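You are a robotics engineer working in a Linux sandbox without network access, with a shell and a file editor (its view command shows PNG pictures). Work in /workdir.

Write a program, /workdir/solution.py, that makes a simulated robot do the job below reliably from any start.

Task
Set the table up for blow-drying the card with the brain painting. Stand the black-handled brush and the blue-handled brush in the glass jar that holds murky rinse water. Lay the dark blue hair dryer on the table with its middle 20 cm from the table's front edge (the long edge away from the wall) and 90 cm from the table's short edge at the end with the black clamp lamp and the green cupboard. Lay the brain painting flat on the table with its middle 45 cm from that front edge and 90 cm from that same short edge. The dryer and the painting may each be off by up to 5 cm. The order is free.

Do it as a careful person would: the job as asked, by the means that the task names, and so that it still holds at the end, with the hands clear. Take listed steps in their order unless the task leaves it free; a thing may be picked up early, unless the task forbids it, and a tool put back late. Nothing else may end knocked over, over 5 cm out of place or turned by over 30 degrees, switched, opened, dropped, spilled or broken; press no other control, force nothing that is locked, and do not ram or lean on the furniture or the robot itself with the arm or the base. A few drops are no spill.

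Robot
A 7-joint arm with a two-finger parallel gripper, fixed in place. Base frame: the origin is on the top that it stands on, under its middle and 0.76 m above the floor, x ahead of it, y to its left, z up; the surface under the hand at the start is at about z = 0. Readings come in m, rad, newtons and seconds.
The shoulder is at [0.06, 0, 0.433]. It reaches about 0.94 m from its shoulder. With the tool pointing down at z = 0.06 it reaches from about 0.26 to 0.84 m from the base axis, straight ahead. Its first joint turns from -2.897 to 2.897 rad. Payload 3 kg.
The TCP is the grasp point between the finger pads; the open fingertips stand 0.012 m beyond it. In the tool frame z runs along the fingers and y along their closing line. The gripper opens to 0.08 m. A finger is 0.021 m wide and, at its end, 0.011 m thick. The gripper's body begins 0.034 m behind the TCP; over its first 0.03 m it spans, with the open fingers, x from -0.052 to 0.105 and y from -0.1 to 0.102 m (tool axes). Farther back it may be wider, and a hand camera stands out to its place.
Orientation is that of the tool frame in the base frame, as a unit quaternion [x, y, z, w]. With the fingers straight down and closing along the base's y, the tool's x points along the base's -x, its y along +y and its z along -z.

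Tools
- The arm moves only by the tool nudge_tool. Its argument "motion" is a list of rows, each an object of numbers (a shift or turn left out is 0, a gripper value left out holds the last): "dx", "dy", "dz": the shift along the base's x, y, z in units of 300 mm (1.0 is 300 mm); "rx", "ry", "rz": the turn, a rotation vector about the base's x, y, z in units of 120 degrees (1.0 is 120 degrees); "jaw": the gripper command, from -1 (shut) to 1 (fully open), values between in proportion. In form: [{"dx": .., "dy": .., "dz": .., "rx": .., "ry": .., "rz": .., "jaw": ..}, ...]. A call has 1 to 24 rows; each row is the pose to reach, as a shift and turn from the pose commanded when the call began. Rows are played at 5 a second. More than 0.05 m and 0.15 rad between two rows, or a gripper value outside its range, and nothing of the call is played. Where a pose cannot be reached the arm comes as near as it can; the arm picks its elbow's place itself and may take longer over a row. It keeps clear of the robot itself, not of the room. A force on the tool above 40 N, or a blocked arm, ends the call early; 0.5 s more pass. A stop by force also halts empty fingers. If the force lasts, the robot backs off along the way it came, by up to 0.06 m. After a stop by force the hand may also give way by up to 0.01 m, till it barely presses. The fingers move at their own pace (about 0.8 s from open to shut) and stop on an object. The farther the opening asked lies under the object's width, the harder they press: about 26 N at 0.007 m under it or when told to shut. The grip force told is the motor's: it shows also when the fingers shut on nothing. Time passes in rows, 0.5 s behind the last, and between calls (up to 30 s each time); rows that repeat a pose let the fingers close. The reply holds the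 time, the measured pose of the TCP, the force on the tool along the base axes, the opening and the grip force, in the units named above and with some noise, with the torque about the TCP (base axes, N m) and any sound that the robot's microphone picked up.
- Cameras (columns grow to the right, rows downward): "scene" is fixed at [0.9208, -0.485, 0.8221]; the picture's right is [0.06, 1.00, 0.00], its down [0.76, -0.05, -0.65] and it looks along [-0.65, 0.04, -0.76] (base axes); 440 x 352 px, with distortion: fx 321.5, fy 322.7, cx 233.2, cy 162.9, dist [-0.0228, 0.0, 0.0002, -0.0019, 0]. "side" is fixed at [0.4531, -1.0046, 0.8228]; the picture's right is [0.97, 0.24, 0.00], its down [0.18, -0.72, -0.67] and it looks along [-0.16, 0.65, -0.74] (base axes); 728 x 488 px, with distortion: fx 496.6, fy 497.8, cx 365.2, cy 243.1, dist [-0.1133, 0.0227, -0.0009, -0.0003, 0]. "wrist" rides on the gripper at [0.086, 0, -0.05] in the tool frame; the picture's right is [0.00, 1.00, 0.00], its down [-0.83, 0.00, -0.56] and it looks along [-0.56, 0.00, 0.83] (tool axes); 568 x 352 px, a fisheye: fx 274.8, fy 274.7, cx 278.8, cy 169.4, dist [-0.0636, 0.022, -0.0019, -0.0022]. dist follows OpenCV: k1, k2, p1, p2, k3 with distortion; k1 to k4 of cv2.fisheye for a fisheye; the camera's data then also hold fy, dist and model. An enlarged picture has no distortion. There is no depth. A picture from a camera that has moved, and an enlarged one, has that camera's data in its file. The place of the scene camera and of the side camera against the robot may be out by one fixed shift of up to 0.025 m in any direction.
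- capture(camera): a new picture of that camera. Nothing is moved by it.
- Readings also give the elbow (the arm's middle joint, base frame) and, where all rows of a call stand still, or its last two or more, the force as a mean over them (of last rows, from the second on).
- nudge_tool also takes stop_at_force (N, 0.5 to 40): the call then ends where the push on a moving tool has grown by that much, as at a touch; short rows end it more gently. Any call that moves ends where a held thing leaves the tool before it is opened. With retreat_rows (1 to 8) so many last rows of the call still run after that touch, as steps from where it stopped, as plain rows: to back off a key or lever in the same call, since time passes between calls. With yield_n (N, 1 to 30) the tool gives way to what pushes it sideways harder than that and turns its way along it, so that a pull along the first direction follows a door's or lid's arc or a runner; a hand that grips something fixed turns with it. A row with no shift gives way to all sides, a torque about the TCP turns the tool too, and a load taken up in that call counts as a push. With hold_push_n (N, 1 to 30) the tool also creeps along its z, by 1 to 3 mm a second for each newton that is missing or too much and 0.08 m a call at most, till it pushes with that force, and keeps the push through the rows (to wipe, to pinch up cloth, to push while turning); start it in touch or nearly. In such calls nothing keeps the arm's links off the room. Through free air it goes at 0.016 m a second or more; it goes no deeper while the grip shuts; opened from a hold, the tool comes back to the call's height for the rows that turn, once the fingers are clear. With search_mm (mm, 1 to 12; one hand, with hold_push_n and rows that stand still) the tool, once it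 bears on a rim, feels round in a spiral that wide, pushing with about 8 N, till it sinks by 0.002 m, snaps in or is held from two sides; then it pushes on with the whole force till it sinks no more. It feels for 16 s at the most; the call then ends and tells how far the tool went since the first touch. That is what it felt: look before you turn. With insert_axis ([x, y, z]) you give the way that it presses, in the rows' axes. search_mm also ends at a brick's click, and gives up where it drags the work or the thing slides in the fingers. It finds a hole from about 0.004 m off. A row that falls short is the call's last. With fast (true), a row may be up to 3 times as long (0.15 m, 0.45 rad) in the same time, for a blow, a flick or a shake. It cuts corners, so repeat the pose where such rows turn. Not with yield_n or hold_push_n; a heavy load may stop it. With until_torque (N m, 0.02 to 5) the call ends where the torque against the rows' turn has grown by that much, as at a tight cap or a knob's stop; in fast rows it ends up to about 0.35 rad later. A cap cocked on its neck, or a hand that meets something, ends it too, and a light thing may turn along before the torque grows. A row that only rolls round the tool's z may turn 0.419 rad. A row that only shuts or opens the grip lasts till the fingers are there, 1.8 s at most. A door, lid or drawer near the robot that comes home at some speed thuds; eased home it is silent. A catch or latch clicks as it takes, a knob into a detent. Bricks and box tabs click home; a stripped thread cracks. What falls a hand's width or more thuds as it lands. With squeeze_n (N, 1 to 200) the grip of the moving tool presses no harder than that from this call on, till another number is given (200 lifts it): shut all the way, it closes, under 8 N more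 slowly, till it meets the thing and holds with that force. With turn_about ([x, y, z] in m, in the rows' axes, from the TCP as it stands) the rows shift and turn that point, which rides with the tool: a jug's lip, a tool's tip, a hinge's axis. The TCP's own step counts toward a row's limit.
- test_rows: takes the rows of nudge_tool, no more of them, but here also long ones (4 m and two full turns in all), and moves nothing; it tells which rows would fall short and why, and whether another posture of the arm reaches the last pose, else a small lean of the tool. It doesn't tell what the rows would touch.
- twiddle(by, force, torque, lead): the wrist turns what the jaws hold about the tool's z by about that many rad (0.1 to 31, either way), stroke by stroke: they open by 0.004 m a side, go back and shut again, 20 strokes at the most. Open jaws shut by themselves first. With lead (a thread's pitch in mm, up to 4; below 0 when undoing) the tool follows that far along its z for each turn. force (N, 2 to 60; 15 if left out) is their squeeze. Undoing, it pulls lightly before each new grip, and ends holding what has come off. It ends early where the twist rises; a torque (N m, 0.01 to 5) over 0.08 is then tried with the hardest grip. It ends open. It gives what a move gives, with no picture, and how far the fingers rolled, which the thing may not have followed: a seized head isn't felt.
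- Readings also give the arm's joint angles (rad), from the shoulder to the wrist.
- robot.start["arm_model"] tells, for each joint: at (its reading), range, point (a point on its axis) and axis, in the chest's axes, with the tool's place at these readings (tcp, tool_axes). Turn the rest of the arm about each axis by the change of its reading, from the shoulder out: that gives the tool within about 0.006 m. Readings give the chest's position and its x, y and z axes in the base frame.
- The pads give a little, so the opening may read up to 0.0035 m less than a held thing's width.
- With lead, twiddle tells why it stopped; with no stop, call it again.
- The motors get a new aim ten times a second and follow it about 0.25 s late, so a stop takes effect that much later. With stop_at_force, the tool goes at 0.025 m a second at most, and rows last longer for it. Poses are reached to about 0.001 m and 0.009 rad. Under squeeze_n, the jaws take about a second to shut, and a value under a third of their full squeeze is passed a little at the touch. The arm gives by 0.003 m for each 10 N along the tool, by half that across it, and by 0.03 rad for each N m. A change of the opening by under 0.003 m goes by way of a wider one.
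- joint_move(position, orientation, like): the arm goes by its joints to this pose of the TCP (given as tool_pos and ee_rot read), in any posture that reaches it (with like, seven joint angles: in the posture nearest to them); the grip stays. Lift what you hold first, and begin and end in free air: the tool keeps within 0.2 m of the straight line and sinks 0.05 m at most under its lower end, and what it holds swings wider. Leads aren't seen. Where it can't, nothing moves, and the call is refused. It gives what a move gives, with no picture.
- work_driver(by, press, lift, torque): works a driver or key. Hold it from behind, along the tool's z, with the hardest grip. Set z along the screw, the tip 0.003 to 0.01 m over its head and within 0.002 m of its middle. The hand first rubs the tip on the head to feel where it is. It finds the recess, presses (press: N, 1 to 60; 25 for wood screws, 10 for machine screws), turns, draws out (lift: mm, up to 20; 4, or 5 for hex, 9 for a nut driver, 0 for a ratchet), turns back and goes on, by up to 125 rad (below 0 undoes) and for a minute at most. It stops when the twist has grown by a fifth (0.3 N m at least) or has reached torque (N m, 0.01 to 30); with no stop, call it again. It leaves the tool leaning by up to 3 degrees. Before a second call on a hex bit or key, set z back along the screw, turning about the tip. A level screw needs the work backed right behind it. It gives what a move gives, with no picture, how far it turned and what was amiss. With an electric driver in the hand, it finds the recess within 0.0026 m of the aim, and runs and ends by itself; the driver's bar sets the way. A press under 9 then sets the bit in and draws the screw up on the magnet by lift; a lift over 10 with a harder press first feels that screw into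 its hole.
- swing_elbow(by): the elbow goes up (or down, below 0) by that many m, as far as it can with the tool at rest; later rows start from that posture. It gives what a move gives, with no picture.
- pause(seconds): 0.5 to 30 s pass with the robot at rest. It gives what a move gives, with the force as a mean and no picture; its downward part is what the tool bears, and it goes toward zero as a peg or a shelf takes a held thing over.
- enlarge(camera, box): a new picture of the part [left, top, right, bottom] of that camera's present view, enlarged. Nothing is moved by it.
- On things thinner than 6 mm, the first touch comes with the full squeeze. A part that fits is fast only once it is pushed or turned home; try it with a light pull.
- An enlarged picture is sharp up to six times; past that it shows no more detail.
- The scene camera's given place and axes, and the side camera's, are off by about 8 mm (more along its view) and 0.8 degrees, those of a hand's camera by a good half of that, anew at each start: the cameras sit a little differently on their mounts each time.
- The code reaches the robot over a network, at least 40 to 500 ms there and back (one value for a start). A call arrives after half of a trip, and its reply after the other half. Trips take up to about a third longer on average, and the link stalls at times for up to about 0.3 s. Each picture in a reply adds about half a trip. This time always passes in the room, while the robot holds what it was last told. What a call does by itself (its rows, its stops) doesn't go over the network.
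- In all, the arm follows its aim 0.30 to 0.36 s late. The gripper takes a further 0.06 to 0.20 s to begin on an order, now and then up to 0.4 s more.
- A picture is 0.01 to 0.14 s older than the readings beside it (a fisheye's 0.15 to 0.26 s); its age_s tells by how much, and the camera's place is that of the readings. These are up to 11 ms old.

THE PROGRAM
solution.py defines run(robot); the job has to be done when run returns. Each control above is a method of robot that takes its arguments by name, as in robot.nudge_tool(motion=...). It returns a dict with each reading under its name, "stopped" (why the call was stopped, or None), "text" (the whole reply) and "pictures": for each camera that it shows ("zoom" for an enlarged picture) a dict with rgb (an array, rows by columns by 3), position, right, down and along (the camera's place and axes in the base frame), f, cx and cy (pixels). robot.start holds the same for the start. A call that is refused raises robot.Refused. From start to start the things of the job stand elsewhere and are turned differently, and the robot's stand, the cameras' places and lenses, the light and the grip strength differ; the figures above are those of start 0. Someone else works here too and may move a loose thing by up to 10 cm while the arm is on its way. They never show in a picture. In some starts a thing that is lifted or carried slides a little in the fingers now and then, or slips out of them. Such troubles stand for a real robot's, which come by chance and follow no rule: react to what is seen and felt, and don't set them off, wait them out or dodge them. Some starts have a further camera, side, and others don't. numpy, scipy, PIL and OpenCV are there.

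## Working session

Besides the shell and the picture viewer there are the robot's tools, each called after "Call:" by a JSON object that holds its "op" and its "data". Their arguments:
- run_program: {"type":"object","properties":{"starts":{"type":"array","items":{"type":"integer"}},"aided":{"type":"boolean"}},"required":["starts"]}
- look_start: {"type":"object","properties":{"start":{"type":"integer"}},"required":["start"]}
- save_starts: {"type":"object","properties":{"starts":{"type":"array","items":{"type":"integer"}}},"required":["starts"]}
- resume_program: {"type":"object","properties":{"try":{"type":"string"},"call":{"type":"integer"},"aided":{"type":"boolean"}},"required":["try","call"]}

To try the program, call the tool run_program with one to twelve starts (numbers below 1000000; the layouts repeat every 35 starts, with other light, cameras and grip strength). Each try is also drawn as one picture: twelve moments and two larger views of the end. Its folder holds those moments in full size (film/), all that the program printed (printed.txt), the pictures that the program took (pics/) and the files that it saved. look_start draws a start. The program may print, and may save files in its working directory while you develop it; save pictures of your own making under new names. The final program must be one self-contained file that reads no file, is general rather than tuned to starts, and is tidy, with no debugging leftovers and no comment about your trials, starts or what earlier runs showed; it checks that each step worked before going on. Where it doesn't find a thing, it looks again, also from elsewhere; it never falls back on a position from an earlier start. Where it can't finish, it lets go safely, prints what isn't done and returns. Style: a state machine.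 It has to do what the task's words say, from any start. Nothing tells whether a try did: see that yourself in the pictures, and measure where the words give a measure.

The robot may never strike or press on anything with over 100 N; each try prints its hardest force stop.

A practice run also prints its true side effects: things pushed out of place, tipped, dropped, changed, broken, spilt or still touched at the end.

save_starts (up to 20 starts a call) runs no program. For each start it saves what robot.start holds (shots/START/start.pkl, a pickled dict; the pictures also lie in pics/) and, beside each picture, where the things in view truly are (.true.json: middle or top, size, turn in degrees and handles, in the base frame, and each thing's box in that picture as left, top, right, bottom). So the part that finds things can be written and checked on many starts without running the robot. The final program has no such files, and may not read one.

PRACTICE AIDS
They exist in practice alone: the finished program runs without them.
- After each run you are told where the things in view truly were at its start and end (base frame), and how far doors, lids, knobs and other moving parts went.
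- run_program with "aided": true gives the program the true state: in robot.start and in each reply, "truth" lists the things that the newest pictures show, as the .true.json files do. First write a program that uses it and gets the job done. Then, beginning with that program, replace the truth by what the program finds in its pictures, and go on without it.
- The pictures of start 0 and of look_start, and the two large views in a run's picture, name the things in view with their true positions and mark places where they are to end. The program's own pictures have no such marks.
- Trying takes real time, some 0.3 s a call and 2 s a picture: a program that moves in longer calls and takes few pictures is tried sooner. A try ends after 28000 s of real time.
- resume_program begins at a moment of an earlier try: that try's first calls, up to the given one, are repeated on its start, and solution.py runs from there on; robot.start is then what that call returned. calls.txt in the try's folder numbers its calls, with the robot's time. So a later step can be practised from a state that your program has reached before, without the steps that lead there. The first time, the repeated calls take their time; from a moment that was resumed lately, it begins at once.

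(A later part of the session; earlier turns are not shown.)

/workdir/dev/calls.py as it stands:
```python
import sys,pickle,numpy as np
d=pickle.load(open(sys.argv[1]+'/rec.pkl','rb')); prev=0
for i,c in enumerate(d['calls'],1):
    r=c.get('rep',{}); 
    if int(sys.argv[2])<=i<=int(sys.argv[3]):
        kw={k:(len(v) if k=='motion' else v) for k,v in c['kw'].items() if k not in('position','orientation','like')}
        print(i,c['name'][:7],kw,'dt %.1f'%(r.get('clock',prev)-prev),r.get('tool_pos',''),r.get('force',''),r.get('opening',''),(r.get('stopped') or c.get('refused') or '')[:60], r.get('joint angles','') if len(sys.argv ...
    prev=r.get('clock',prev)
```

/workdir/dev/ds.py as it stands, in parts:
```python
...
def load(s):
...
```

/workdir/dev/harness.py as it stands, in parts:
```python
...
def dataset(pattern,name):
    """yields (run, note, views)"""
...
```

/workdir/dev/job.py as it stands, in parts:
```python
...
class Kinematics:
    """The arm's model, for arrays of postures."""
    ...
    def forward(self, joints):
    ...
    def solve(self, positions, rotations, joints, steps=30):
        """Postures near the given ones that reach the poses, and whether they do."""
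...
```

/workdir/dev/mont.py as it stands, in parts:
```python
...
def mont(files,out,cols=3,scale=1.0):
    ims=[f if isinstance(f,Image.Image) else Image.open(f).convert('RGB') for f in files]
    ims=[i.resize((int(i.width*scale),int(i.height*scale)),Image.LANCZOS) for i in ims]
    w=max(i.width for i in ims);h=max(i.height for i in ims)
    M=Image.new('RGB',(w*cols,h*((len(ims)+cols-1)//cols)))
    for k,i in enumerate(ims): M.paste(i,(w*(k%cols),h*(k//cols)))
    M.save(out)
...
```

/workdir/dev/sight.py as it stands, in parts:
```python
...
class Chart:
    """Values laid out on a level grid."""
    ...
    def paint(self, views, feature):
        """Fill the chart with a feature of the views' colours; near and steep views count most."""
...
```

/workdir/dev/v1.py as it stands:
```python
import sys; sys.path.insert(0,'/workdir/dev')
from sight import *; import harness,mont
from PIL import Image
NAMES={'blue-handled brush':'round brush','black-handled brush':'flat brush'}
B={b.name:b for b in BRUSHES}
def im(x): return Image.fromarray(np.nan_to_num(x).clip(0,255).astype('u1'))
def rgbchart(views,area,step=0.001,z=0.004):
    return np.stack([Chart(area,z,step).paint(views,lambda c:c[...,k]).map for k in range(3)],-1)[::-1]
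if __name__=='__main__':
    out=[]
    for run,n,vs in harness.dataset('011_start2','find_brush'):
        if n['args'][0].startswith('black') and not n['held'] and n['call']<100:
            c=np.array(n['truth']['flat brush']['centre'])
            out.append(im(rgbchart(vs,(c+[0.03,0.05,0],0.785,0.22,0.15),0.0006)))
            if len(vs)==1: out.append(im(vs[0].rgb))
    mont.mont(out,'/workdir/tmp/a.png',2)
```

Call:
{"op": "run_program", "data": {"starts": [5,30,31,20,23,3], "aided": true}}

```text
start 5: the program ran to its end; ended at 374 s after 217 calls; force stops 0; side effects: none; picture: runs/014_start5/film.png
truly, at the start (base frame, m): flat brush middle [0.308, -0.404, 0.004], turned 180.0 degrees; rinse water jar middle [-0.001, -0.356, 0.053], turned -135.0 degrees; round brush middle [0.446, -0.72, 0.004], turned 95.0 degrees; hair dryer middle [0.578, -0.512, 0.047], turned 176.0 degrees; work table front strip top [0.265, -0.654, 0.0], turned -45.0 degrees; brain painting middle [0.553, -0.32, 0.001]; paint-stained table middle top [0.439, -0.368, 0.0], turned -45.0 degrees; dryer filter lid middle [0.461, -0.575, 0.047], turned to -0.0 degrees (shut 0.0, open 110.0); dryer heat switch middle [0.522, -0.475, 0.041], slid to 0.016 (shut 0.0, open 0.016); dryer speed switch middle [0.525, -0.495, 0.045], slid to -0.0 (shut 0.0, open 0.016); black lamp head middle [0.442, -0.039, 0.422], turned to -0.0 degrees (shut -25.0, open 40.0); cool shot button middle [0.546, -0.523, 0.031], slid to -0.0 (shut 0.0, open 0.004)
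truly, at the end (base frame, m): flat brush middle [0.009, -0.337, 0.087], turned -100.0 degrees; rinse water jar middle [-0.001, -0.351, 0.053], turned -133.0 degrees; round brush middle [-0.008, -0.34, 0.077], turned -105.0 degrees; hair dryer middle [0.396, -0.677, 0.047], turned 50.0 degrees; work table front strip top [0.265, -0.654, 0.0], turned -45.0 degrees; brain painting middle [0.568, -0.491, 0.001]; paint-stained table middle top [0.439, -0.368, 0.0], turned -45.0 degrees
truly, parts that move: dryer filter lid turns from 0 (shut) to 110 (open) degrees: -0 at the start, -0 to -0 on the way, -0 at the end; dryer heat switch slides from 0 (shut) to 16 (open) mm: 16 at the start, 16 to 16 on the way, 16 at the end; dryer speed switch slides from 0 (shut) to 16 (open) mm: -0 at the start, -0 to -0 on the way, -0 at the end; black lamp head turns from -25 (shut) to 40 (open) degrees: -0 at the start, -0 to -0 on the way, -0 at the end; cool shot button slides from 0 (shut) to 4 (open) mm: -0 at the start, -0 to -0 on the way, -0 at the end
Done.

start 30: the program ran to its end; ended at 475 s after 259 calls; force stops 0; side effects: none; picture: runs/014_start30/film.png
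truly, at the start (base frame, m): flat brush middle [0.349, -0.446, 0.004], turned -96.0 degrees; rinse water jar middle [0.154, -0.592, 0.053], turned -98.0 degrees; round brush middle [0.323, -0.776, 0.004], turned -161.0 degrees; hair dryer middle [0.572, -0.546, 0.046], turned 47.0 degrees; work table front strip top [0.265, -0.654, 0.0], turned -45.0 degrees; brain painting middle [0.553, -0.32, 0.001]; paint-stained table middle top [0.439, -0.368, 0.0], turned -45.0 degrees; black lamp head middle [0.442, -0.039, 0.422], turned to -0.0 degrees (shut -25.0, open 40.0); indigo paint pan middle [0.516, -0.128, 0.008], turned -43.0 degrees; blank card middle [0.392, -0.074, 0.0]; violet paint pan middle [0.534, -0.144, 0.008], turned -43.0 degrees; sap green paint pan middle [0.552, -0.161, 0.008], turned -43.0 degrees; speckled paint box middle [0.561, -0.165, 0.009], turned -43.0 degrees; burnt sienna paint pan middle [0.57, -0.178, 0.008], turned -43.0 degrees; cobalt blue paint pan middle [0.54, -0.102, 0.008], turned -43.0 degrees; lamp black paint pan middle [0.588, -0.195, 0.008], turned -43.0 degrees
truly, at the end (base frame, m): flat brush middle [0.141, -0.602, 0.086], turned 27.0 degrees; rinse water jar middle [0.154, -0.592, 0.053], turned -98.0 degrees; round brush middle [0.142, -0.591, 0.077], turned 33.0 degrees; hair dryer middle [0.398, -0.675, 0.046], turned 51.0 degrees; work table front strip top [0.265, -0.654, 0.0], turned -45.0 degrees; brain painting middle [0.568, -0.499, 0.001]; paint-stained table middle top [0.439, -0.368, 0.0], turned -45.0 degrees; dryer filter lid middle [0.413, -0.543, 0.047], turned to -0.0 degrees (shut 0.0, open 110.0); cool shot button middle [0.408, -0.643, 0.031], slid to -0.0 (shut 0.0, open 0.004); dryer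 speed switch middle [0.442, -0.641, 0.045], slid to -0.0 (shut 0.0, open 0.016); dryer heat switch middle [0.46, -0.651, 0.041], slid to 0.016 (shut 0.0, open 0.016)
truly, parts that move: black lamp head turns from -25 (shut) to 40 (open) degrees: -0 at the start, -0 to -0 on the way, -0 at the end; dryer filter lid turns from 0 (shut) to 110 (open) degrees: -0 at the start, -0 to -0 on the way, -0 at the end; cool shot button slides from 0 (shut) to 4 (open) mm: -0 at the start, -0 to -0 on the way, -0 at the end; dryer speed switch slides from 0 (shut) to 16 (open) mm: -0 at the start, -0 to -0 on the way, -0 at the end; dryer heat switch slides from 0 (shut) to 16 (open) mm: 16 at the start, 16 to 16 on the way, 16 at the end
STAND_BRUSH: a motion ended early (the held thing left the tool; the commanded pose is now the measured one)
Done.

start 31: the program ran to its end; ended at 545 s after 312 calls; force stops 0; side effects: none; picture: runs/014_start31/film.png
truly, at the start (base frame, m): flat brush middle [0.281, -0.43, 0.004], turned -163.0 degrees; rinse water jar middle [0.073, -0.337, 0.053], turned -86.0 degrees; round brush middle [0.385, -0.725, 0.004], turned 31.0 degrees; hair dryer middle [0.606, -0.546, 0.046], turned -37.0 degrees; work table front strip top [0.265, -0.654, 0.0], turned -45.0 degrees; brain painting middle [0.553, -0.32, 0.001]; paint-stained table middle top [0.438, -0.368, 0.0], turned -45.0 degrees; white lamp head middle [0.846, -0.311, 0.442], turned to -0.0 degrees (shut -25.0, open 40.0); black lamp head middle [0.442, -0.039, 0.422], turned to -0.0 degrees (shut -25.0, open 40.0); bottle cap middle [0.781, -0.067, 0.099], turned -44.0 degrees; bottle cap middle [0.728, -0.014, 0.099], turned -30.0 degrees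; turquoise paint pan middle [0.647, -0.202, 0.008], turned -43.0 degrees; lime green paint pan middle [0.665, -0.219, 0.008], turned -43.0 degrees; viridian paint pan middle [0.623, -0.228, 0.008], turned -43.0 degrees; bottle cap middle [0.675, 0.039, 0.099], turned -30.0 degrees; grey paint pan middle [0.612, -0.169, 0.008], turned -43.0 degrees
truly, at the end (base frame, m): flat brush middle [0.09, -0.338, 0.087], turned -158.0 degrees; rinse water jar middle [0.073, -0.337, 0.053], turned -86.0 degrees; round brush middle [0.091, -0.327, 0.083], turned -174.0 degrees; hair dryer middle [0.396, -0.677, 0.046], turned 21.0 degrees; work table front strip top [0.265, -0.654, 0.0], turned -45.0 degrees; brain painting middle [0.566, -0.494, 0.001]; paint-stained table middle top [0.438, -0.368, 0.0], turned -45.0 degrees
truly, parts that move: white lamp head turns from -25 (shut) to 40 (open) degrees: -0 at the start, -0 to -0 on the way, -0 at the end; black lamp head turns from -25 (shut) to 40 (open) degrees: -0 at the start, -0 to -0 on the way, 0 at the end; dryer speed switch slides from 0 (shut) to 16 (open) mm: -0 at the start, -0 to -0 on the way, -0 at the end; cool shot button slides from 0 (shut) to 4 (open) mm: -0 at the start, -0 to -0 on the way, -0 at the end; dryer heat switch slides from 0 (shut) to 16 (open) mm: 16 at the start, 16 to 16 on the way, 16 at the end; dryer filter lid turns from 0 (shut) to 110 (open) degrees: -0 at the start, -0 to -0 on the way, -0 at the end
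Not done: the black-handled brush does not stand in the jar

start 20: the program ran to its end; ended at 561 s after 353 calls; force stops 0; side effects: none; picture: runs/014_start20/film.png
truly, at the start (base frame, m): flat brush middle [0.423, -0.42, 0.004], turned -84.0 degrees; rinse water jar middle [0.098, -0.429, 0.053], turned -110.0 degrees; round brush middle [0.326, -0.712, 0.004], turned -122.0 degrees; hair dryer middle [0.568, -0.769, 0.046], turned 43.0 degrees; work table front strip top [0.265, -0.654, 0.0], turned -45.0 degrees; brain painting middle [0.553, -0.32, 0.001]; paint-stained table middle top [0.438, -0.368, 0.0], turned -45.0 degrees; black lamp head middle [0.442, -0.039, 0.422], turned to -0.0 degrees (shut -25.0, open 40.0); white lamp head middle [0.846, -0.311, 0.442], turned to -0.0 degrees (shut -25.0, open 40.0); bottle cap middle [0.728, -0.014, 0.099], turned -30.0 degrees; bottle cap middle [0.781, -0.067, 0.099], turned -44.0 degrees; bottle cap middle [0.675, 0.039, 0.099], turned -30.0 degrees; black paint bottle middle [0.728, -0.014, 0.052], turned -30.0 degrees; red oxide paint bottle middle [0.781, -0.067, 0.052], turned -44.0 degrees; teal paint bottle middle [0.675, 0.039, 0.052], turned -30.0 degrees; speckled paint box lid middle [0.636, -0.083, 0.009], turned to 180.0 degrees (shut 0.0, open 180.0)
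truly, at the end (base frame, m): flat brush middle [0.11, -0.415, 0.088], turned -151.0 degrees; rinse water jar middle [0.098, -0.429, 0.053], turned -110.0 degrees; round brush middle [0.115, -0.421, 0.082], turned -150.0 degrees; hair dryer middle [0.563, -0.794, 0.046], turned 37.0 degrees; work table front strip top [0.265, -0.654, 0.0], turned -45.0 degrees; brain painting middle [0.569, -0.492, 0.001]; paint-stained table middle top [0.438, -0.368, 0.0], turned -45.0 degrees
truly, parts that move: black lamp head turns from -25 (shut) to 40 (open) degrees: -0 at the start, -0 to -0 on the way, -0 at the end; white lamp head turns from -25 (shut) to 40 (open) degrees: -0 at the start, -0 to -0 on the way, -0 at the end; speckled paint box lid turns from 0 (shut) to 180 (open) degrees: 180 at the start, 180 to 180 on the way, 180 at the end; dryer filter lid turns from 0 (shut) to 110 (open) degrees: -0 at the start, -0 to -0 on the way, -0 at the end; cool shot button slides from 0 (shut) to 4 (open) mm: -0 at the start, -0 to -0 on the way, -0 at the end; dryer speed switch slides from 0 (shut) to 16 (open) mm: -0 at the start, -0 to -0 on the way, -0 at the end; dryer heat switch slides from 0 (shut) to 16 (open) mm: 16 at the start, 16 to 16 on the way, 16 at the end
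GRASP_BRUSH: the fingers have not closed on the black-handled brush
GRASP_DRYER: a motion ended early (stopped in row 7: the held thing left the tool; the commanded pose is now the measured one)
Not done: the hair dryer is not at its place

start 23: the program ran to its end; ended at 484 s after 287 calls; force stops 1, the hardest at 40 N; side effects: none; picture: runs/014_start23/film.png
truly, at the start (base frame, m): flat brush middle [0.368, -0.552, 0.004], turned -45.0 degrees; rinse water jar middle [0.091, -0.547, 0.053], turned 175.0 degrees; round brush middle [0.222, -0.583, 0.004], turned 56.0 degrees; hair dryer middle [0.641, -0.521, 0.046], turned -135.0 degrees; work table front strip top [0.265, -0.654, 0.0], turned -45.0 degrees; brain painting middle [0.553, -0.32, 0.001]; paint-stained table middle top [0.438, -0.368, 0.0], turned -45.0 degrees; black lamp head middle [0.442, -0.039, 0.422], turned to -0.0 degrees (shut -25.0, open 40.0)
truly, at the end (base frame, m): flat brush middle [0.074, -0.552, 0.086], turned 26.0 degrees; rinse water jar middle [0.091, -0.547, 0.053], turned 175.0 degrees; round brush middle [0.073, -0.563, 0.086], turned 3.0 degrees; hair dryer middle [0.367, -0.663, 0.046], turned -45.0 degrees; work table front strip top [0.265, -0.654, 0.0], turned -45.0 degrees; brain painting middle [0.563, -0.496, 0.001]; paint-stained table middle top [0.438, -0.368, 0.0], turned -45.0 degrees
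truly, parts that move: black lamp head turns from -25 (shut) to 40 (open) degrees: -0 at the start, -0 to 6.2 on the way, 6.2 at the end; dryer filter lid turns from 0 (shut) to 110 (open) degrees: -0 at the start, -0 to -0 on the way, -0 at the end; dryer heat switch slides from 0 (shut) to 16 (open) mm: 16 at the start, 16 to 16 on the way, 16 at the end; dryer speed switch slides from 0 (shut) to 16 (open) mm: -0 at the start, -0 to -0 on the way, -0 at the end; cool shot button slides from 0 (shut) to 4 (open) mm: -0 at the start, -0 to -0 on the way, -0 at the end; white lamp head turns from -25 (shut) to 40 (open) degrees: -0 at the start, -0 to -0 on the way, -0 at the end
FETCH_BRUSH: a motion ended early (stopped in row 8: the force on the tool passed its limit at 40 N (the readings are from after the stop); the commanded pose is now the measured one)
STAND_BRUSH: a motion ended early (stopped in row 2: the arm was blocked (upper arm on something outside); the commanded pose is now the measured one)
Done.

start 3: the program ran to its end; ended at 787 s after 461 calls; force stops 0; side effects: blue brush on the floor; blue brush was dropped, not set down; picture: runs/014_start3/film.png
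truly, at the start (base frame, m): flat brush middle [0.343, -0.337, 0.004], turned 119.0 degrees; rinse water jar middle [0.027, -0.511, 0.053], turned -161.0 degrees; round brush middle [0.248, -0.673, 0.004], turned 106.0 degrees; hair dryer middle [0.553, -0.605, 0.046], turned -130.0 degrees; work table front strip top [0.265, -0.654, 0.0], turned -45.0 degrees; brain painting middle [0.553, -0.32, 0.001]; paint-stained table middle top [0.439, -0.368, 0.0], turned -45.0 degrees
truly, at the end (base frame, m): flat brush middle [0.033, -0.495, 0.086], turned -119.0 degrees; rinse water jar middle [0.027, -0.511, 0.053], turned -161.0 degrees; round brush middle [0.132, -0.764, -0.756], turned -79.0 degrees; hair dryer middle [0.39, -0.683, 0.048], turned 23.0 degrees; work table front strip top [0.265, -0.654, 0.0], turned -45.0 degrees; brain painting middle [0.565, -0.501, 0.001]; paint-stained table middle top [0.439, -0.368, 0.0], turned -45.0 degrees
truly, parts that move: dryer heat switch slides from 0 (shut) to 16 (open) mm: 16 at the start, 16 to 16 on the way, 16 at the end; dryer speed switch slides from 0 (shut) to 16 (open) mm: -0 at the start, -0 to -0 on the way, -0 at the end; dryer filter lid turns from 0 (shut) to 110 (open) degrees: -0 at the start, -0 to -0 on the way, -0 at the end; cool shot button slides from 0 (shut) to 4 (open) mm: -0 at the start, -0 to -0 on the way, -0 at the end; black lamp head turns from -25 (shut) to 40 (open) degrees: -0 at the start, -0 to -0 on the way, -0 at the end; white lamp head turns from -25 (shut) to 40 (open) degrees: -0 at the start, -0 to -0 on the way, -0 at the end
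STAND_BRUSH: the blue-handled brush is not seen standing in the jar
Not done: the blue-handled brush does not stand in the jar
```

```bash
cd /workdir; cat > dev/lg.sh <<'E'
#!/bin/bash
# lg.sh run from to : compact log
awk -v a=${2:-0} -v b=${3:-9999} '{n=substr($0,2,3)+0; if(n>=a&&n<=b) print}' /workdir/runs/$1/log.txt | grep -v "CHOOSE\|grip 1.00\|grip -0.35\|find_edge" | sed -e 's/ [0-9.]*s$//' -e 's/the force on the tool //' -e 's/-handled brush//' -e 's/  */ /g' -e 's/find_//' -e 's/score //' | cut -c1-170
E
chmod +x dev/lg.sh; dev/lg.sh 014_start23 40 190; echo; dev/lg.sh 014_start3 40 125
```

```text
[ 54 69] dryer 10 0.63 err [1 1 2]
[ 54 69] card 10 0.81 err [-2 -1]
[ 54 69] jar 10 0.84 err [-2 -1]
[ 62 84] jar 2 0.74 err [-1 -2]
[ 62 84] standing blue- 2 0.00 NONE 
[ 62 84] standing black 2 0.00 NONE 
[ 62 84] brush blue- 5 0.73 err [-3 -1 0]
[ 62 84] brush black 5 0.73 err [-3 2 0]
[ 62 84] GRASP_BRUSH black [0. 0.175 0. 0.045]
[ 66 100] brush black 1 0.56 err [ 0 -2 0]
[ 71 114] stop: row 7: changed by as much as [0.332, -0.5161, 0.0137] [-0.7, 0.0, 0.4]
[ 72 116] grip -1.00 -> 0.0048
[ 73 119] STAND_BRUSH black 
[ 79 127] jar 1 0.82 err [-1 -2]
[ 79 127] held 1.00 swing -0 true-believed [2. 1. 0.] open 0.0048
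[ 82 134] jar 1 0.56 err [-1 -3]
[ 94 153] jar 2 0.77 err [-1 -2]
[ 94 153] standing blue- 2 0.00 NONE 
[ 94 153] standing black 2 1.00 err [0 2 0]
[ 94 153] FETCH_BRUSH blue [40. 1. -0.175 0. 0. ]
[ 97 159] brush blue- 1 1.00 err [-3 -4 0]
[ 99 163] grip -0.55 -> 0.0180
[101 171] stop: row 7: changed by as much as [0.228, -0.573, 0.0136] [0.5, 0.7, 0.3]
[102 172] grip -0.70 -> 0.0122
[103 174] stop: row 3: changed by as much as [0.228, -0.573, 0.0136] [0.3, 0.6, -1.0]
[104 175] grip -0.82 -> 0.0074
[105 177] stop: row 3: changed by as much as [0.2281, -0.573, 0.0136] [0.5, 0.3, 0.5]
[106 178] grip -0.93 -> 0.0065
[107 180] stop: row 8: passed its limit at 40 [0.2497, -0.6122, 0.0138] [-0.1, -0.2, -0.2]
[107 180] PRINT FETCH_BRUSH: a motion ended early (stopped in row 8: passed its limit at 40 N (the readings are from after the stop); the commanded pose is now the measur
[107 180] RECOVER 
[111 189] SURVEY 
[138 222] dryer 10 0.63 err [1 1 2]
[138 222] card 10 0.87 err [-2 -1]
[138 222] jar 10 0.78 err [-2 -2]
[145 235] jar 2 0.68 err [-1 -2]
[145 235] standing blue- 2 0.00 NONE 
[145 235] standing black 2 1.00 err [ 0 1 -1]
[145 235] brush blue- 5 0.78 err [-1 -2 1]
[145 235] GRASP_BRUSH blue [1. 0.175 0. 0.045]
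[149 248] brush blue- 1 0.99 err [-2 -3 0]
[153 260] stop: row 8: changed by as much as [0.2183, -0.6593, 0.0137] [-0.1, 0.5, 0.9]
[154 262] grip -1.00 -> 0.0052
[155 264] STAND_BRUSH blue 
[161 272] jar 1 0.65 err [-1 -3]
[161 272] held 0.79 swing 1 true-believed [ 5. -0. 2.] open 0.0052
[164 280] jar 1 0.42 err [-1 -3]
[167 285] stop: row 2: the arm was blocked (upper arm on something [0.1667, -0.5624, 0.1705] [-0.3, 0.3, -0.2]
[167 285] PRINT STAND_BRUSH: a motion ended early (stopped in row 2: the arm was blocked (upper arm on something outside); the commanded pose is now the measured one)
[167 285] RECOVER 
[168 287] stop: row 1: the arm was blocked (upper arm on something [0.1574, -0.5719, 0.1692] [-0.6, 0.7, -0.2]
[170 292] stop: row 5: the arm was blocked (upper arm on something [0.2289, -0.5749, 0.2332] [0.3, -0.5, 0.0]
[171 294] SURVEY 

[ 55 75] dryer 10 0.60 err [-6 -7 1]
[ 55 75] card 10 0.84 err [ 0 -1]
[ 55 75] jar 10 0.83 err [-1 -1]
[ 63 91] jar 2 0.76 err [ 1 -1]
[ 63 91] standing blue- 2 0.00 NONE 
[ 63 91] standing black 2 0.00 NONE 
[ 63 91] brush blue- 5 0.56 err [-1 -3 0]
[ 63 91] brush black 5 0.55 err [ 2 -1 -1]
[ 63 91] GRASP_BRUSH blue [1. 0.175 0. 0.056]
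[ 67 108] brush blue- 1 0.73 err [-1 -4 -2]
[ 72 122] grip -1.00 -> 0.0053
[ 73 125] STAND_BRUSH blue 
[ 79 135] jar 1 0.81 err [2 0]
[ 79 135] held 0.99 swing -2 true-believed [ 936. -255. 289.] open 0.0051
[ 80 140] stop: row 9: changed by as much as [0.0361, -0.504, 0.1533] [0.1, -1.4, 0.4]
[ 81 142] stop: row 3: changed by as much as [0.0341, -0.5046, 0.136] [0.7, -0.8, 1.6]
[ 83 143] jar 1 0.52 err [2 0]
[ 95 163] jar 2 0.73 err [0 0]
[ 95 163] standing blue- 2 0.00 NONE 
[ 95 163] standing black 2 0.06 NONE 
[ 95 163] PRINT STAND_BRUSH: the blue is not seen standing in the jar
[ 95 163] RECOVER 
[ 97 168] SURVEY 
[124 202] dryer 10 0.59 err [-2 -5 0]
[124 202] card 10 0.79 err [-1 -1]
[124 202] jar 10 0.80 err [0 1]
```

View /workdir/runs/014_start23/film.png

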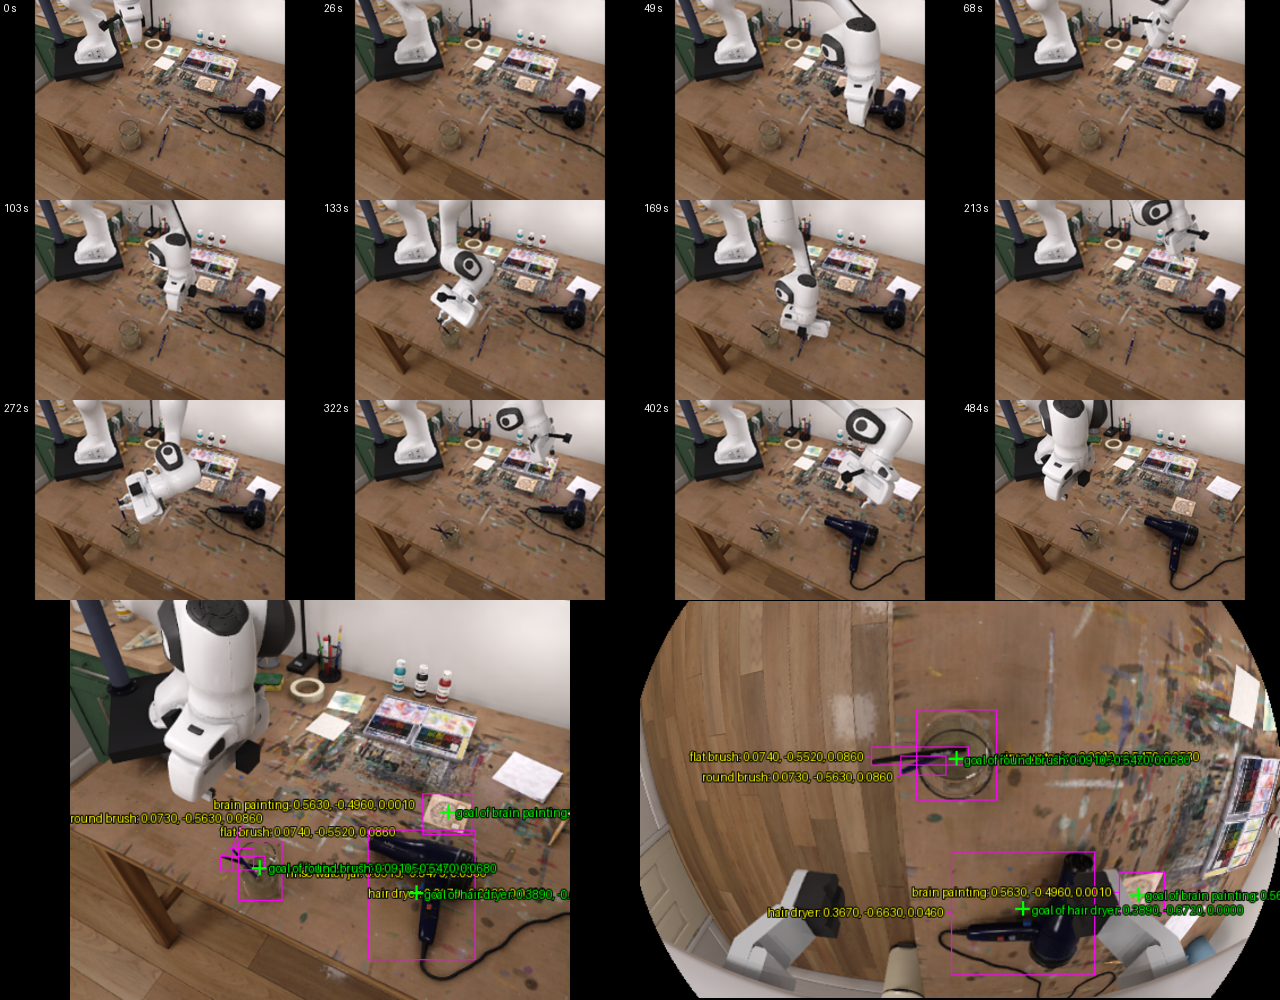

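```bash
cd /workdir; python3 dev/calls.py runs/014_start23 155 170 j | cut -c1-230; cd dev; cat > v2.py <<'E'
from v1 import *
# v2 run name from to : charts of views
run,name,a,b=sys.argv[1],sys.argv[2],int(sys.argv[3]),int(sys.argv[4]); out=[]
for r,n,vs in harness.dataset(run,name):
    if a<=n['call']<=b:
        if name=='find_brush':
            t=n['truth'][NAMES[n['args'][0]]]
            out.append(im(rgbchart(vs,(np.array(t['centre']),np.radians(t['yaw']),0.14,0.08),0.0005)))
        if len(vs)<=2: out+=[im(v.rgb) for v in vs]
mont.mont(out,'/workdir/tmp/a.png',3)
E
python3 v2.py 014_start3 find_brush 60 70
```

```text
155 nudge_t {'motion': 9} dt 2.6 [0.2191, -0.66, 0.1436] [0.7, 0.7, 0.2] 0.0052  [-1.379, 0.848, 0.024, 1.534, 0.136, 0.885, 0.707]
156 joint_m {} dt 2.5 [0.1799, -0.5893, 0.1718] [-0.2, -0.5, 0.2] 0.0052  [-1.037, 0.724, -0.323, 1.714, 0.028, 1.065, 1.019]
157 joint_m {} dt 1.4 [0.1235, -0.5541, 0.19] [0.1, -0.2, 0.5] 0.0052  [-0.719, 0.759, -0.646, 1.838, -0.129, 1.126, 1.33]
158 joint_m {} dt 1.5 [0.0844, -0.5537, 0.2388] [0.2, 0.7, 0.3] 0.0052  [-0.391, 0.932, -0.991, 1.911, -0.192, 1.126, 1.613]
159 joint_m {} dt 1.5 [0.0878, -0.5624, 0.2603] [-0.2, 0.4, 0.9] 0.0052  [-0.199, 1.192, -1.15, 1.934, -0.208, 1.086, 2.016]
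160 pause {'seconds': 0.5} dt 1.1 [0.088, -0.5624, 0.2601] [0.0, 0.3, 0.3] 0.0052  [-0.201, 1.192, -1.15, 1.932, -0.208, 1.086, 2.014]
161 enlarge {'camera': 'scene', 'box': [73, 128, 252, 307]} dt 0.0     
162 nudge_t {'motion': 12, 'stop_at_force': 3} dt 6.3 [0.0935, -0.5619, 0.1418] [0.2, 0.0, 0.3] 0.0052  [-0.23, 1.497, -1.075, 1.792, 0.066, 1.063, 2.004]
163 pause {'seconds': 0.5} dt 1.2 [0.0935, -0.5619, 0.1418] [0.9, 0.7, 0.0] 0.0052  [-0.23, 1.497, -1.075, 1.792, 0.066, 1.063, 2.004]
164 enlarge {'camera': 'scene', 'box': [81, 148, 250, 317]} dt 0.0     
165 nudge_t {'motion': 3} dt 2.0 [0.0935, -0.5619, 0.1418] [0.6, 0.6, -0.2] 0.0263  [-0.23, 1.497, -1.075, 1.792, 0.066, 1.063, 2.004]
166 nudge_t {'motion': 8} dt 2.4 [0.173, -0.5624, 0.1671] [0.1, 0.0, 0.1] 0.0263  [-0.185, 1.464, -1.091, 1.653, 0.054, 1.264, 2.007]
167 nudge_t {'motion': 4} dt 1.4 [0.1667, -0.5624, 0.1705] [-0.3, 0.3, -0.2] 0.0263 stopped in row 2: the arm was blocked (upper arm on somethin [-0.209, 1.428, -1.068, 1.658, 0.003, 1.264, 2.033]
168 nudge_t {'motion': 3} dt 1.5 [0.1574, -0.5719, 0.1692] [-0.6, 0.7, -0.2] 0.0263 stopped in row 1: the arm was blocked (upper arm on somethin [-0.257, 1.41, -1.045, 1.637, -0.038, 1.257, 2.053]
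169 nudge_t {'motion': 8} dt 2.4 [0.2366, -0.5736, 0.188] [-1.2, -0.1, 0.2] 0.0263  [-0.257, 1.414, -1.04, 1.426, -0.035, 1.464, 2.051]
170 nudge_t {'motion': 6} dt 2.3 [0.2289, -0.5749, 0.2332] [0.3, -0.5, 0.0] 0.0263 stopped in row 5: the arm was blocked (upper arm on somethin [-0.255, 1.293, -1.031, 1.494, -0.134, 1.466, 2.054]
```

View /workdir/tmp/a.png

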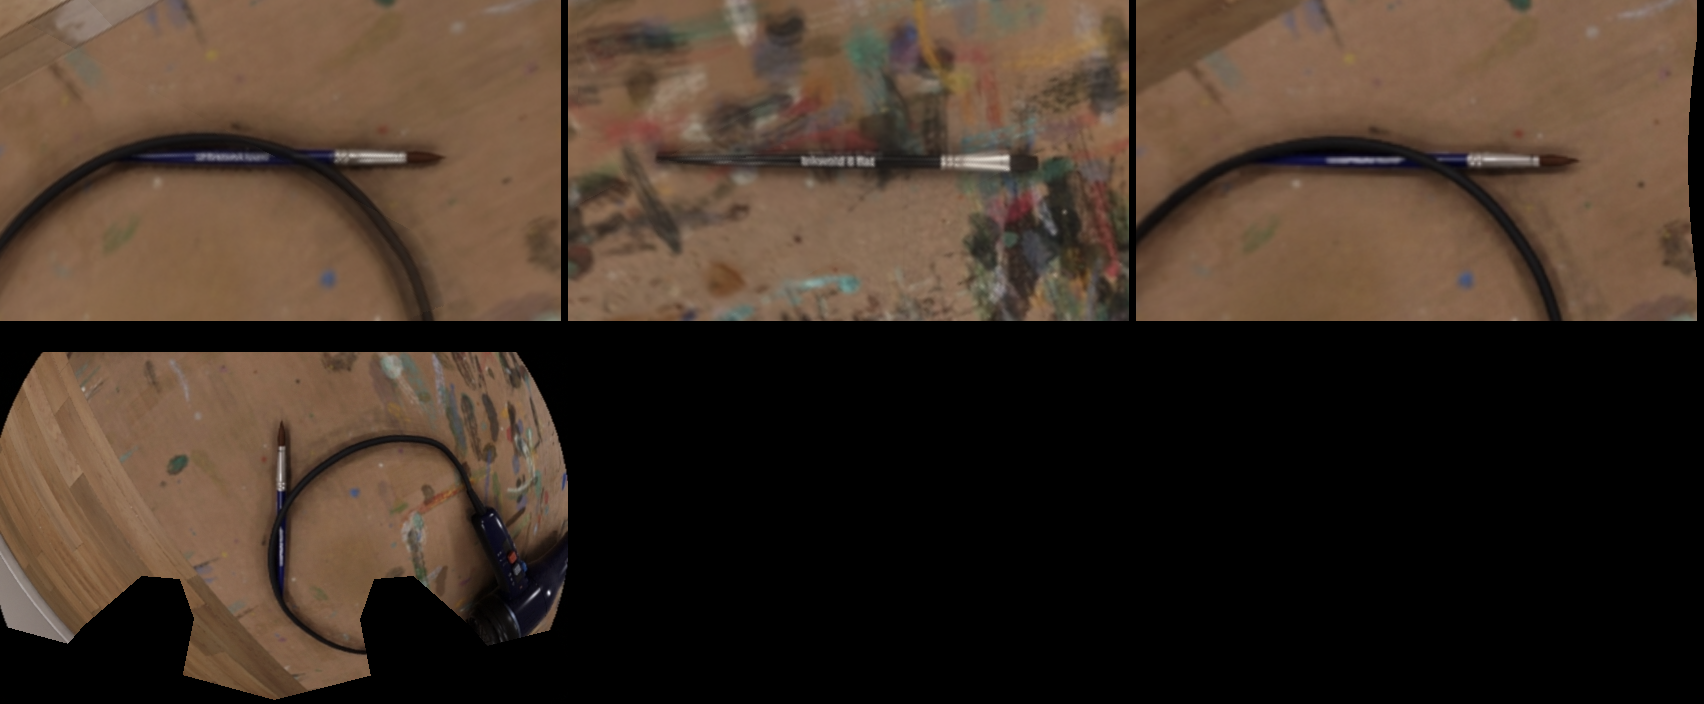

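```bash
cd /workdir/dev; cat > v3.py <<'E'
from v1 import *
out=[]; done=set()
for pat in sys.argv[1:]:
  for r,n,vs in harness.dataset(pat,'find_brush'):
    if len(vs)>=4 and r not in done:
        done.add(r); c,y,_,_=n['area']; area=(c,y,0.52,0.33)
        m=Chart(area,0.004,0.002).paint(vs,lacquer).map[::-1]
        x=np.repeat(np.nan_to_num(m,nan=0.2)[...,None]*255,3,2).astype('u1').copy(); x[m>0.75]=(255,255,0); cv2.putText(x,r,(3,14),0,0.5,(0,255,0))
        out.append(Image.fromarray(x))
mont.mont(out,'/workdir/tmp/a.png',3)
E
python3 v3.py '014*' '011_start[027]'
```

```text
(no output)
```

View /workdir/tmp/a.png

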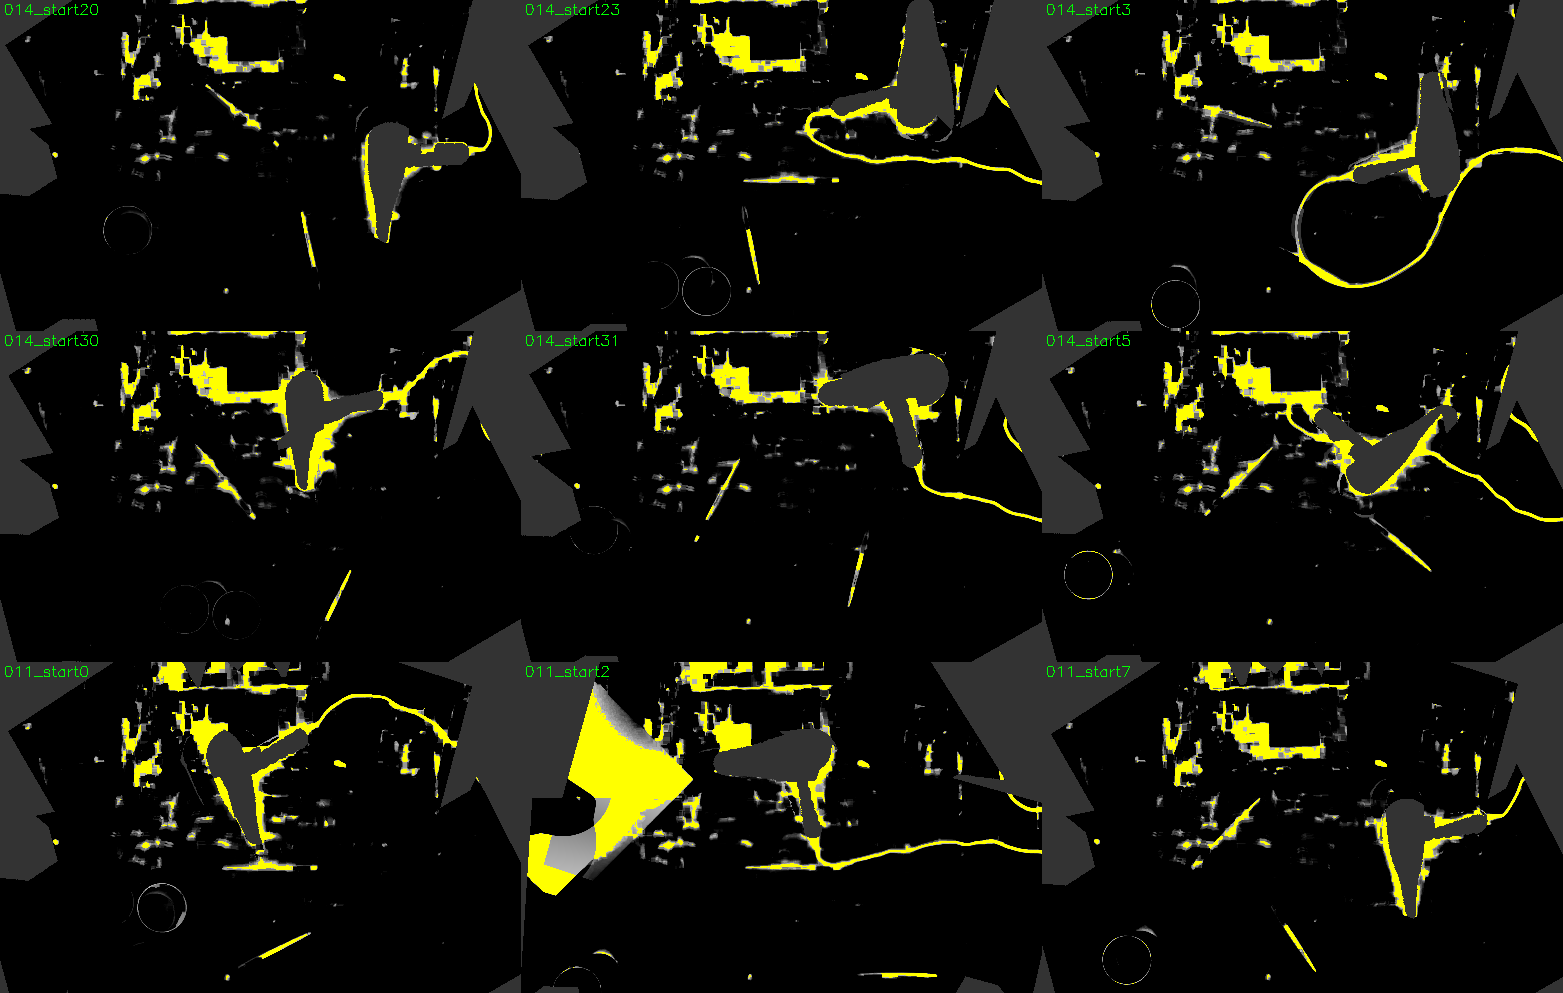

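```bash
cd /workdir/dev; cat > k1.py <<'E'
from job import *
import pickle,glob,sys
np.set_printoptions(precision=3,suppress=True,linewidth=200)
rows=[]
for f in sorted(glob.glob('/workdir/runs/'+sys.argv[1]+'/rec.pkl')):
    d=pickle.load(open(f,'rb')); K=Kinematics(d['start']); q=np.array(d['start']['joint angles'])
    for i,c in enumerate(d['calls'],1):
        r=c.get('rep',{})
        if 'joint angles' not in r: continue
        q2=np.array(r['joint angles'])
        p,R,piv,_=K.forward(q2[None])
        if c['name']=='nudge_tool' and np.abs(q2-q).max()>0.1:
            m,ok=K.solve(p,R,q[None],steps=8); e=K.forward(m)[2][0,3]-piv[0,3]
            rows.append((np.linalg.norm(e),f.split('/')[-2],i,c['tag'],q,q2,m[0]))
        if c['name']=='joint_move':
            like=np.array(c['kw']['like']); e=K.forward(like[None])[2][0,3]-piv[0,3]
            rows.append((-np.linalg.norm(e),f.split('/')[-2],i,c['tag'],q,q2,like))
        q=q2
rows.sort(key=lambda r:r[0])
E=np.array([r[0] for r in rows]); print('nudge',np.percentile(E[E>0],[50,90,99,100]),'joint',np.percentile(-E[E<0],[50,90,99,100]))
for r in rows[:4]+rows[-6:]: print('%.3f'%r[0],*r[1:4],'\n  ',r[4],'\n  ',r[5],'\n  ',r[6])
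E
python3 k1.py '014*'
```

```text
nudge [0.001 0.004 0.02  0.027] joint [0.002 0.005 0.008 0.052]
-0.052 014_start30 73 STAND_BRUSH 
   [-1.054  0.431  0.051  2.402 -0.66   0.213  1.326] 
   [-1.054  0.433  0.049  2.402 -0.66   0.213  1.326] 
   [-1.183  0.283  0.137  2.391 -0.793  0.479  0.697]
-0.009 014_start30 82 SURVEY 
   [-1.728  0.239  0.047  2.135  0.332  1.211  0.489] 
   [-1.566  0.545  0.147  1.742  0.588  0.88   1.314] 
   [-1.63   0.549  0.219  1.745  0.544  0.866  1.336]
-0.009 014_start5 113 FETCH_BRUSH 
   [-1.452  0.661  0.105  1.593  0.433  1.035  0.819] 
   [-1.463  0.651  0.082  1.52   0.476  1.201  1.002] 
   [-1.518  0.657  0.153  1.518  0.43   1.192  1.025]
-0.008 014_start30 196 GRASP_DRYER 
   [-1.173  0.576  0.038  1.717  0.159  0.967  0.684] 
   [-1.009  0.742  0.035  1.583  0.293  0.902  1.141] 
   [-1.056  0.742  0.089  1.588  0.25   0.893  1.166]
0.007 014_start20 100 GRASP_BRUSH 
   [-0.993  0.452  0.124  2.368 -0.717  0.236 -1.854] 
   [-0.759  0.819 -0.134  2.178 -0.878  0.012 -1.627] 
   [-0.791  0.819 -0.111  2.166 -0.953  0.029 -1.57 ]
0.009 014_start31 160 LAY_DRYER 
   [-1.127  0.84   0.129  1.803  0.354  0.379 -1.34 ] 
   [-1.33   0.859  0.141  1.726  0.288  0.581 -1.798] 
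   [-1.372  0.864  0.185  1.729  0.228  0.574 -1.762]
0.012 014_start23 169 RECOVER 
   [-0.257  1.41  -1.045  1.637 -0.038  1.257  2.053] 
   [-0.257  1.414 -1.04   1.426 -0.035  1.464  2.051] 
   [-0.234  1.456 -1.084  1.426  0.022  1.464  2.017]
0.015 014_start23 170 RECOVER 
   [-0.257  1.414 -1.04   1.426 -0.035  1.464  2.051] 
   [-0.255  1.293 -1.031  1.494 -0.134  1.466  2.054] 
   [-0.224  1.347 -1.088  1.495 -0.064  1.461  2.01 ]
0.024 014_start30 184 STAND_BRUSH 
   [-0.265  1.147 -1.016  2.108 -0.192  0.332  1.874] 
   [-0.017  1.093 -1.114  2.18  -0.038  0.478  1.77 ] 
   [-0.059  1.023 -1.086  2.177 -0.196  0.487  1.88 ]
0.027 014_start30 180 STAND_BRUSH 
   [-0.298  0.827 -1.087  2.147 -0.581  0.456  1.97 ] 
   [-0.264  1.15  -1.016  2.105 -0.194  0.34   1.873] 
   [-0.32   1.076 -0.98   2.094 -0.4    0.365  2.017]
```

```bash
cd /workdir; dev/lg.sh 014_start20 170 260; dev/lg.sh 014_start31 60 260 | grep -v "card\|jar 10\|dryer 10"; dev/lg.sh 014_start30 60 170 | grep -v "card\|jar 10\|dryer 10"
```

```text
[170 277] jar 2 0.71 err [-1 1]
[170 277] standing blue- 2 0.79 err [-3 2 3]
[170 277] standing black 2 0.60 err [-1 1 2]
[170 277] GRASP_DRYER [17 39]
[174 284] dryer 1 0.52 err [-12 -7 -1]
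[178 288] dryer 2 0.79 err [ 0 2 -2]
[182 300] grip -1.00 -> 0.0623
[183 303] stop: row 7: the held thing left the tool; the commanded [0.4961, -0.7318, 0.0988] [-0.7, 0.9, 1.1]
[183 303] PRINT GRASP_DRYER: a motion ended early (stopped in row 7: the held thing left the tool; the commanded pose is now the measured one)
[183 303] RECOVER 
[187 311] SURVEY 
[216 344] dryer 10 0.70 err [-1 1 -1]
[216 344] card 10 0.59 err [-3 -3]
[216 344] jar 10 0.76 err [0 0]
[224 358] jar 2 0.70 err [0 0]
[224 358] standing blue- 2 0.80 err [5 5 8]
[224 358] standing black 2 0.81 err [ 7 -2 3]
[224 358] SLIDE_CARD [5.498 0. ]
[228 370] card 1 0.75 err [-2 -2]
[231 381] stop: row 9: changed by as much as [0.5513, -0.3231, 0.0131] [0.7, 0.0, 0.1]
[235 390] card 1 0.81 err [2 1]
[235 390] SURVEY 
[ 62 87] jar 2 0.82 err [0 0]
[ 62 87] standing blue- 2 0.00 NONE 
[ 62 87] standing black 2 0.00 NONE 
[ 62 87] brush blue- 5 0.72 err [-1 1 0]
[ 62 87] brush black 5 0.71 err [ 1 2 -1]
[ 62 87] GRASP_BRUSH black [1. 0.175 0. 0.045]
[ 67 106] brush black 1 0.74 err [1 1 0]
[ 71 118] stop: row 9: changed by as much as [0.334, -0.4134, 0.0138] [0.4, -1.1, 0.6]
[ 72 120] grip -1.00 -> 0.0048
[ 73 123] STAND_BRUSH black 
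[ 79 132] jar 1 0.80 err [ 0 -1]
[ 79 132] held 0.00 None true-believed [2. 0. 1.] open 0.0048
[ 82 139] jar 1 0.13 NONE 
[ 95 160] jar 2 0.76 err [0 0]
[ 95 160] standing blue- 2 0.00 NONE 
[ 95 160] standing black 2 1.00 err [18 6 15]
[ 95 160] FETCH_BRUSH blue [17. 1. 0. -0.175 0. ]
[ 99 169] brush blue- 1 0.94 err [-3 -2 -1]
[101 174] grip -0.55 -> 0.0184
[103 182] stop: row 9: changed by as much as [0.3937, -0.7176, 0.0156] [-0.3, -0.4, 0.5]
[104 184] grip -0.70 -> 0.0125
[105 185] stop: row 3: changed by as much as [0.3938, -0.718, 0.0151] [-0.4, -0.3, 0.4]
[106 187] grip -0.82 -> 0.0075
[107 188] stop: row 4: changed by as much as [0.3941, -0.7184, 0.0145] [0.5, -1.0, 0.4]
[108 190] grip -0.93 -> 0.0064
[110 195] grip -0.70 -> 0.0126
[116 203] brush blue- 2 0.56 err [-2 -2 1]
[116 203] GRASP_BRUSH blue [1. 0.175 0. 0.045]
[119 208] brush blue- 1 0.88 err [-2 -1 0]
[123 220] stop: row 9: changed by as much as [0.3062, -0.6677, 0.0137] [-0.6, 0.3, 0.7]
[124 222] grip -1.00 -> 0.0055
[125 225] STAND_BRUSH blue 
[133 238] jar 1 0.74 err [ 0 -2]
[133 238] held 0.24 None true-believed [1. 0. 1.] open 0.0055
[136 246] jar 1 0.49 err [ 0 -2]
[149 267] jar 2 0.68 err [0 0]
[149 267] standing blue- 2 0.85 err [ 1 -3 4]
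[149 267] standing black 2 0.67 err [-14 5 11]
[149 267] GRASP_DRYER [ 0 33]
[153 276] dryer 1 0.51 err [-13 10 -4]
[156 288] grip -1.00 -> 0.0579
[157 290] LAY_DRYER 
[161 301] stop: row 7: changed by as much as [0.3182, -0.6021, 0.0437] [0.6, -0.2, -1.9]
[167 309] dryer 2 0.67 err [-6 1 -1]
[167 309] GRASP_DRYER [ 0 33]
[170 315] dryer 1 0.55 err [-44 138 -1]
[175 320] dryer 2 0.78 err [ 0 2 -1]
[180 336] grip -1.00 -> 0.0636
[181 338] LAY_DRYER 
[185 345] stop: row 7: changed by as much as [0.3412, -0.6211, 0.0426] [0.5, -0.3, -2.1]
[191 353] dryer 2 0.63 err [ 2 2 -2]
[191 353] SLIDE_CARD [5.498 0. ]
[202 381] SURVEY 
[234 423] jar 2 0.70 err [ 0 -1]
[234 423] standing blue- 2 0.96 err [ 9 -6 4]
[234 423] standing black 2 0.26 NONE 
[234 423] brush black 5 0.09 NONE 
[234 423] SURVEY 
[ 62 90] jar 2 0.72 err [ 3 -2]
[ 62 90] standing blue- 2 0.00 NONE 
[ 62 90] standing black 2 0.00 NONE 
[ 62 90] brush blue- 5 0.84 err [ 1 -1 0]
[ 62 90] brush black 5 0.62 err [ 1 1 -1]
[ 62 90] GRASP_BRUSH black [0. 0.175 0. 0.056]
[ 66 106] brush black 1 0.86 err [ 1 -3 -1]
[ 70 119] stop: row 8: changed by as much as [0.355, -0.406, 0.0136] [-0.4, 0.3, 0.6]
[ 71 121] grip -1.00 -> 0.0054
[ 72 124] STAND_BRUSH black 
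[ 73 125] stop: ing left the tool; the commanded pose is now the me [0.3542, -0.4072, 0.1448] [-0.2, 0.3, 1.1]
[ 73 125] PRINT STAND_BRUSH: a motion ended early (the held thing left the tool; the commanded pose is now the measured one)
[ 73 125] RECOVER 
[ 77 133] SURVEY 
[110 180] jar 2 0.68 err [ 3 -2]
[110 180] standing blue- 2 0.00 NONE 
[110 180] standing black 2 0.00 NONE 
[110 180] brush blue- 5 0.78 err [ 1 -1 0]
[110 180] brush black 5 0.75 err [ 1 0 -1]
[110 180] GRASP_BRUSH black [0. 0.175 0. 0.045]
[114 196] brush black 1 0.85 err [ 1 -1 0]
[118 208] stop: row 7: changed by as much as [0.3552, -0.4079, 0.0137] [0.8, -0.3, -0.4]
[119 210] grip -1.00 -> 0.0047
[120 213] STAND_BRUSH black 
[126 222] jar 1 0.62 err [ 4 -1]
[126 222] held 0.00 None true-believed [-2. -0. 2.] open 0.0047
[129 229] jar 1 0.22 NONE 
[141 249] jar 2 0.67 err [ 2 -2]
[141 249] standing blue- 2 0.00 NONE 
[141 249] standing black 2 0.99 err [0 0 2]
[141 249] FETCH_BRUSH blue [14. 1. 0. 0.314 0. ]
[147 261] brush blue- 1 0.95 err [ 5 2 -1]
[149 266] grip -0.55 -> 0.0180
[151 274] stop: row 7: changed by as much as [0.3126, -0.7754, 0.0179] [-0.5, -1.2, 1.0]
[152 276] grip -0.70 -> 0.0122
[153 277] stop: row 3: changed by as much as [0.3123, -0.7753, 0.0167] [-0.4, 0.2, 1.1]
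[154 278] grip -0.82 -> 0.0062
[155 280] stop: row 4: changed by as much as [0.3121, -0.7758, 0.0169] [1.3, -0.7, 0.7]
[157 286] grip -0.70 -> 0.0121
[164 296] brush blue- 2 0.97 err [3 1 0]
[164 296] GRASP_BRUSH blue [1. 0.175 0. 0.045]
[167 302] brush blue- 1 0.85 err [5 2 0]
```

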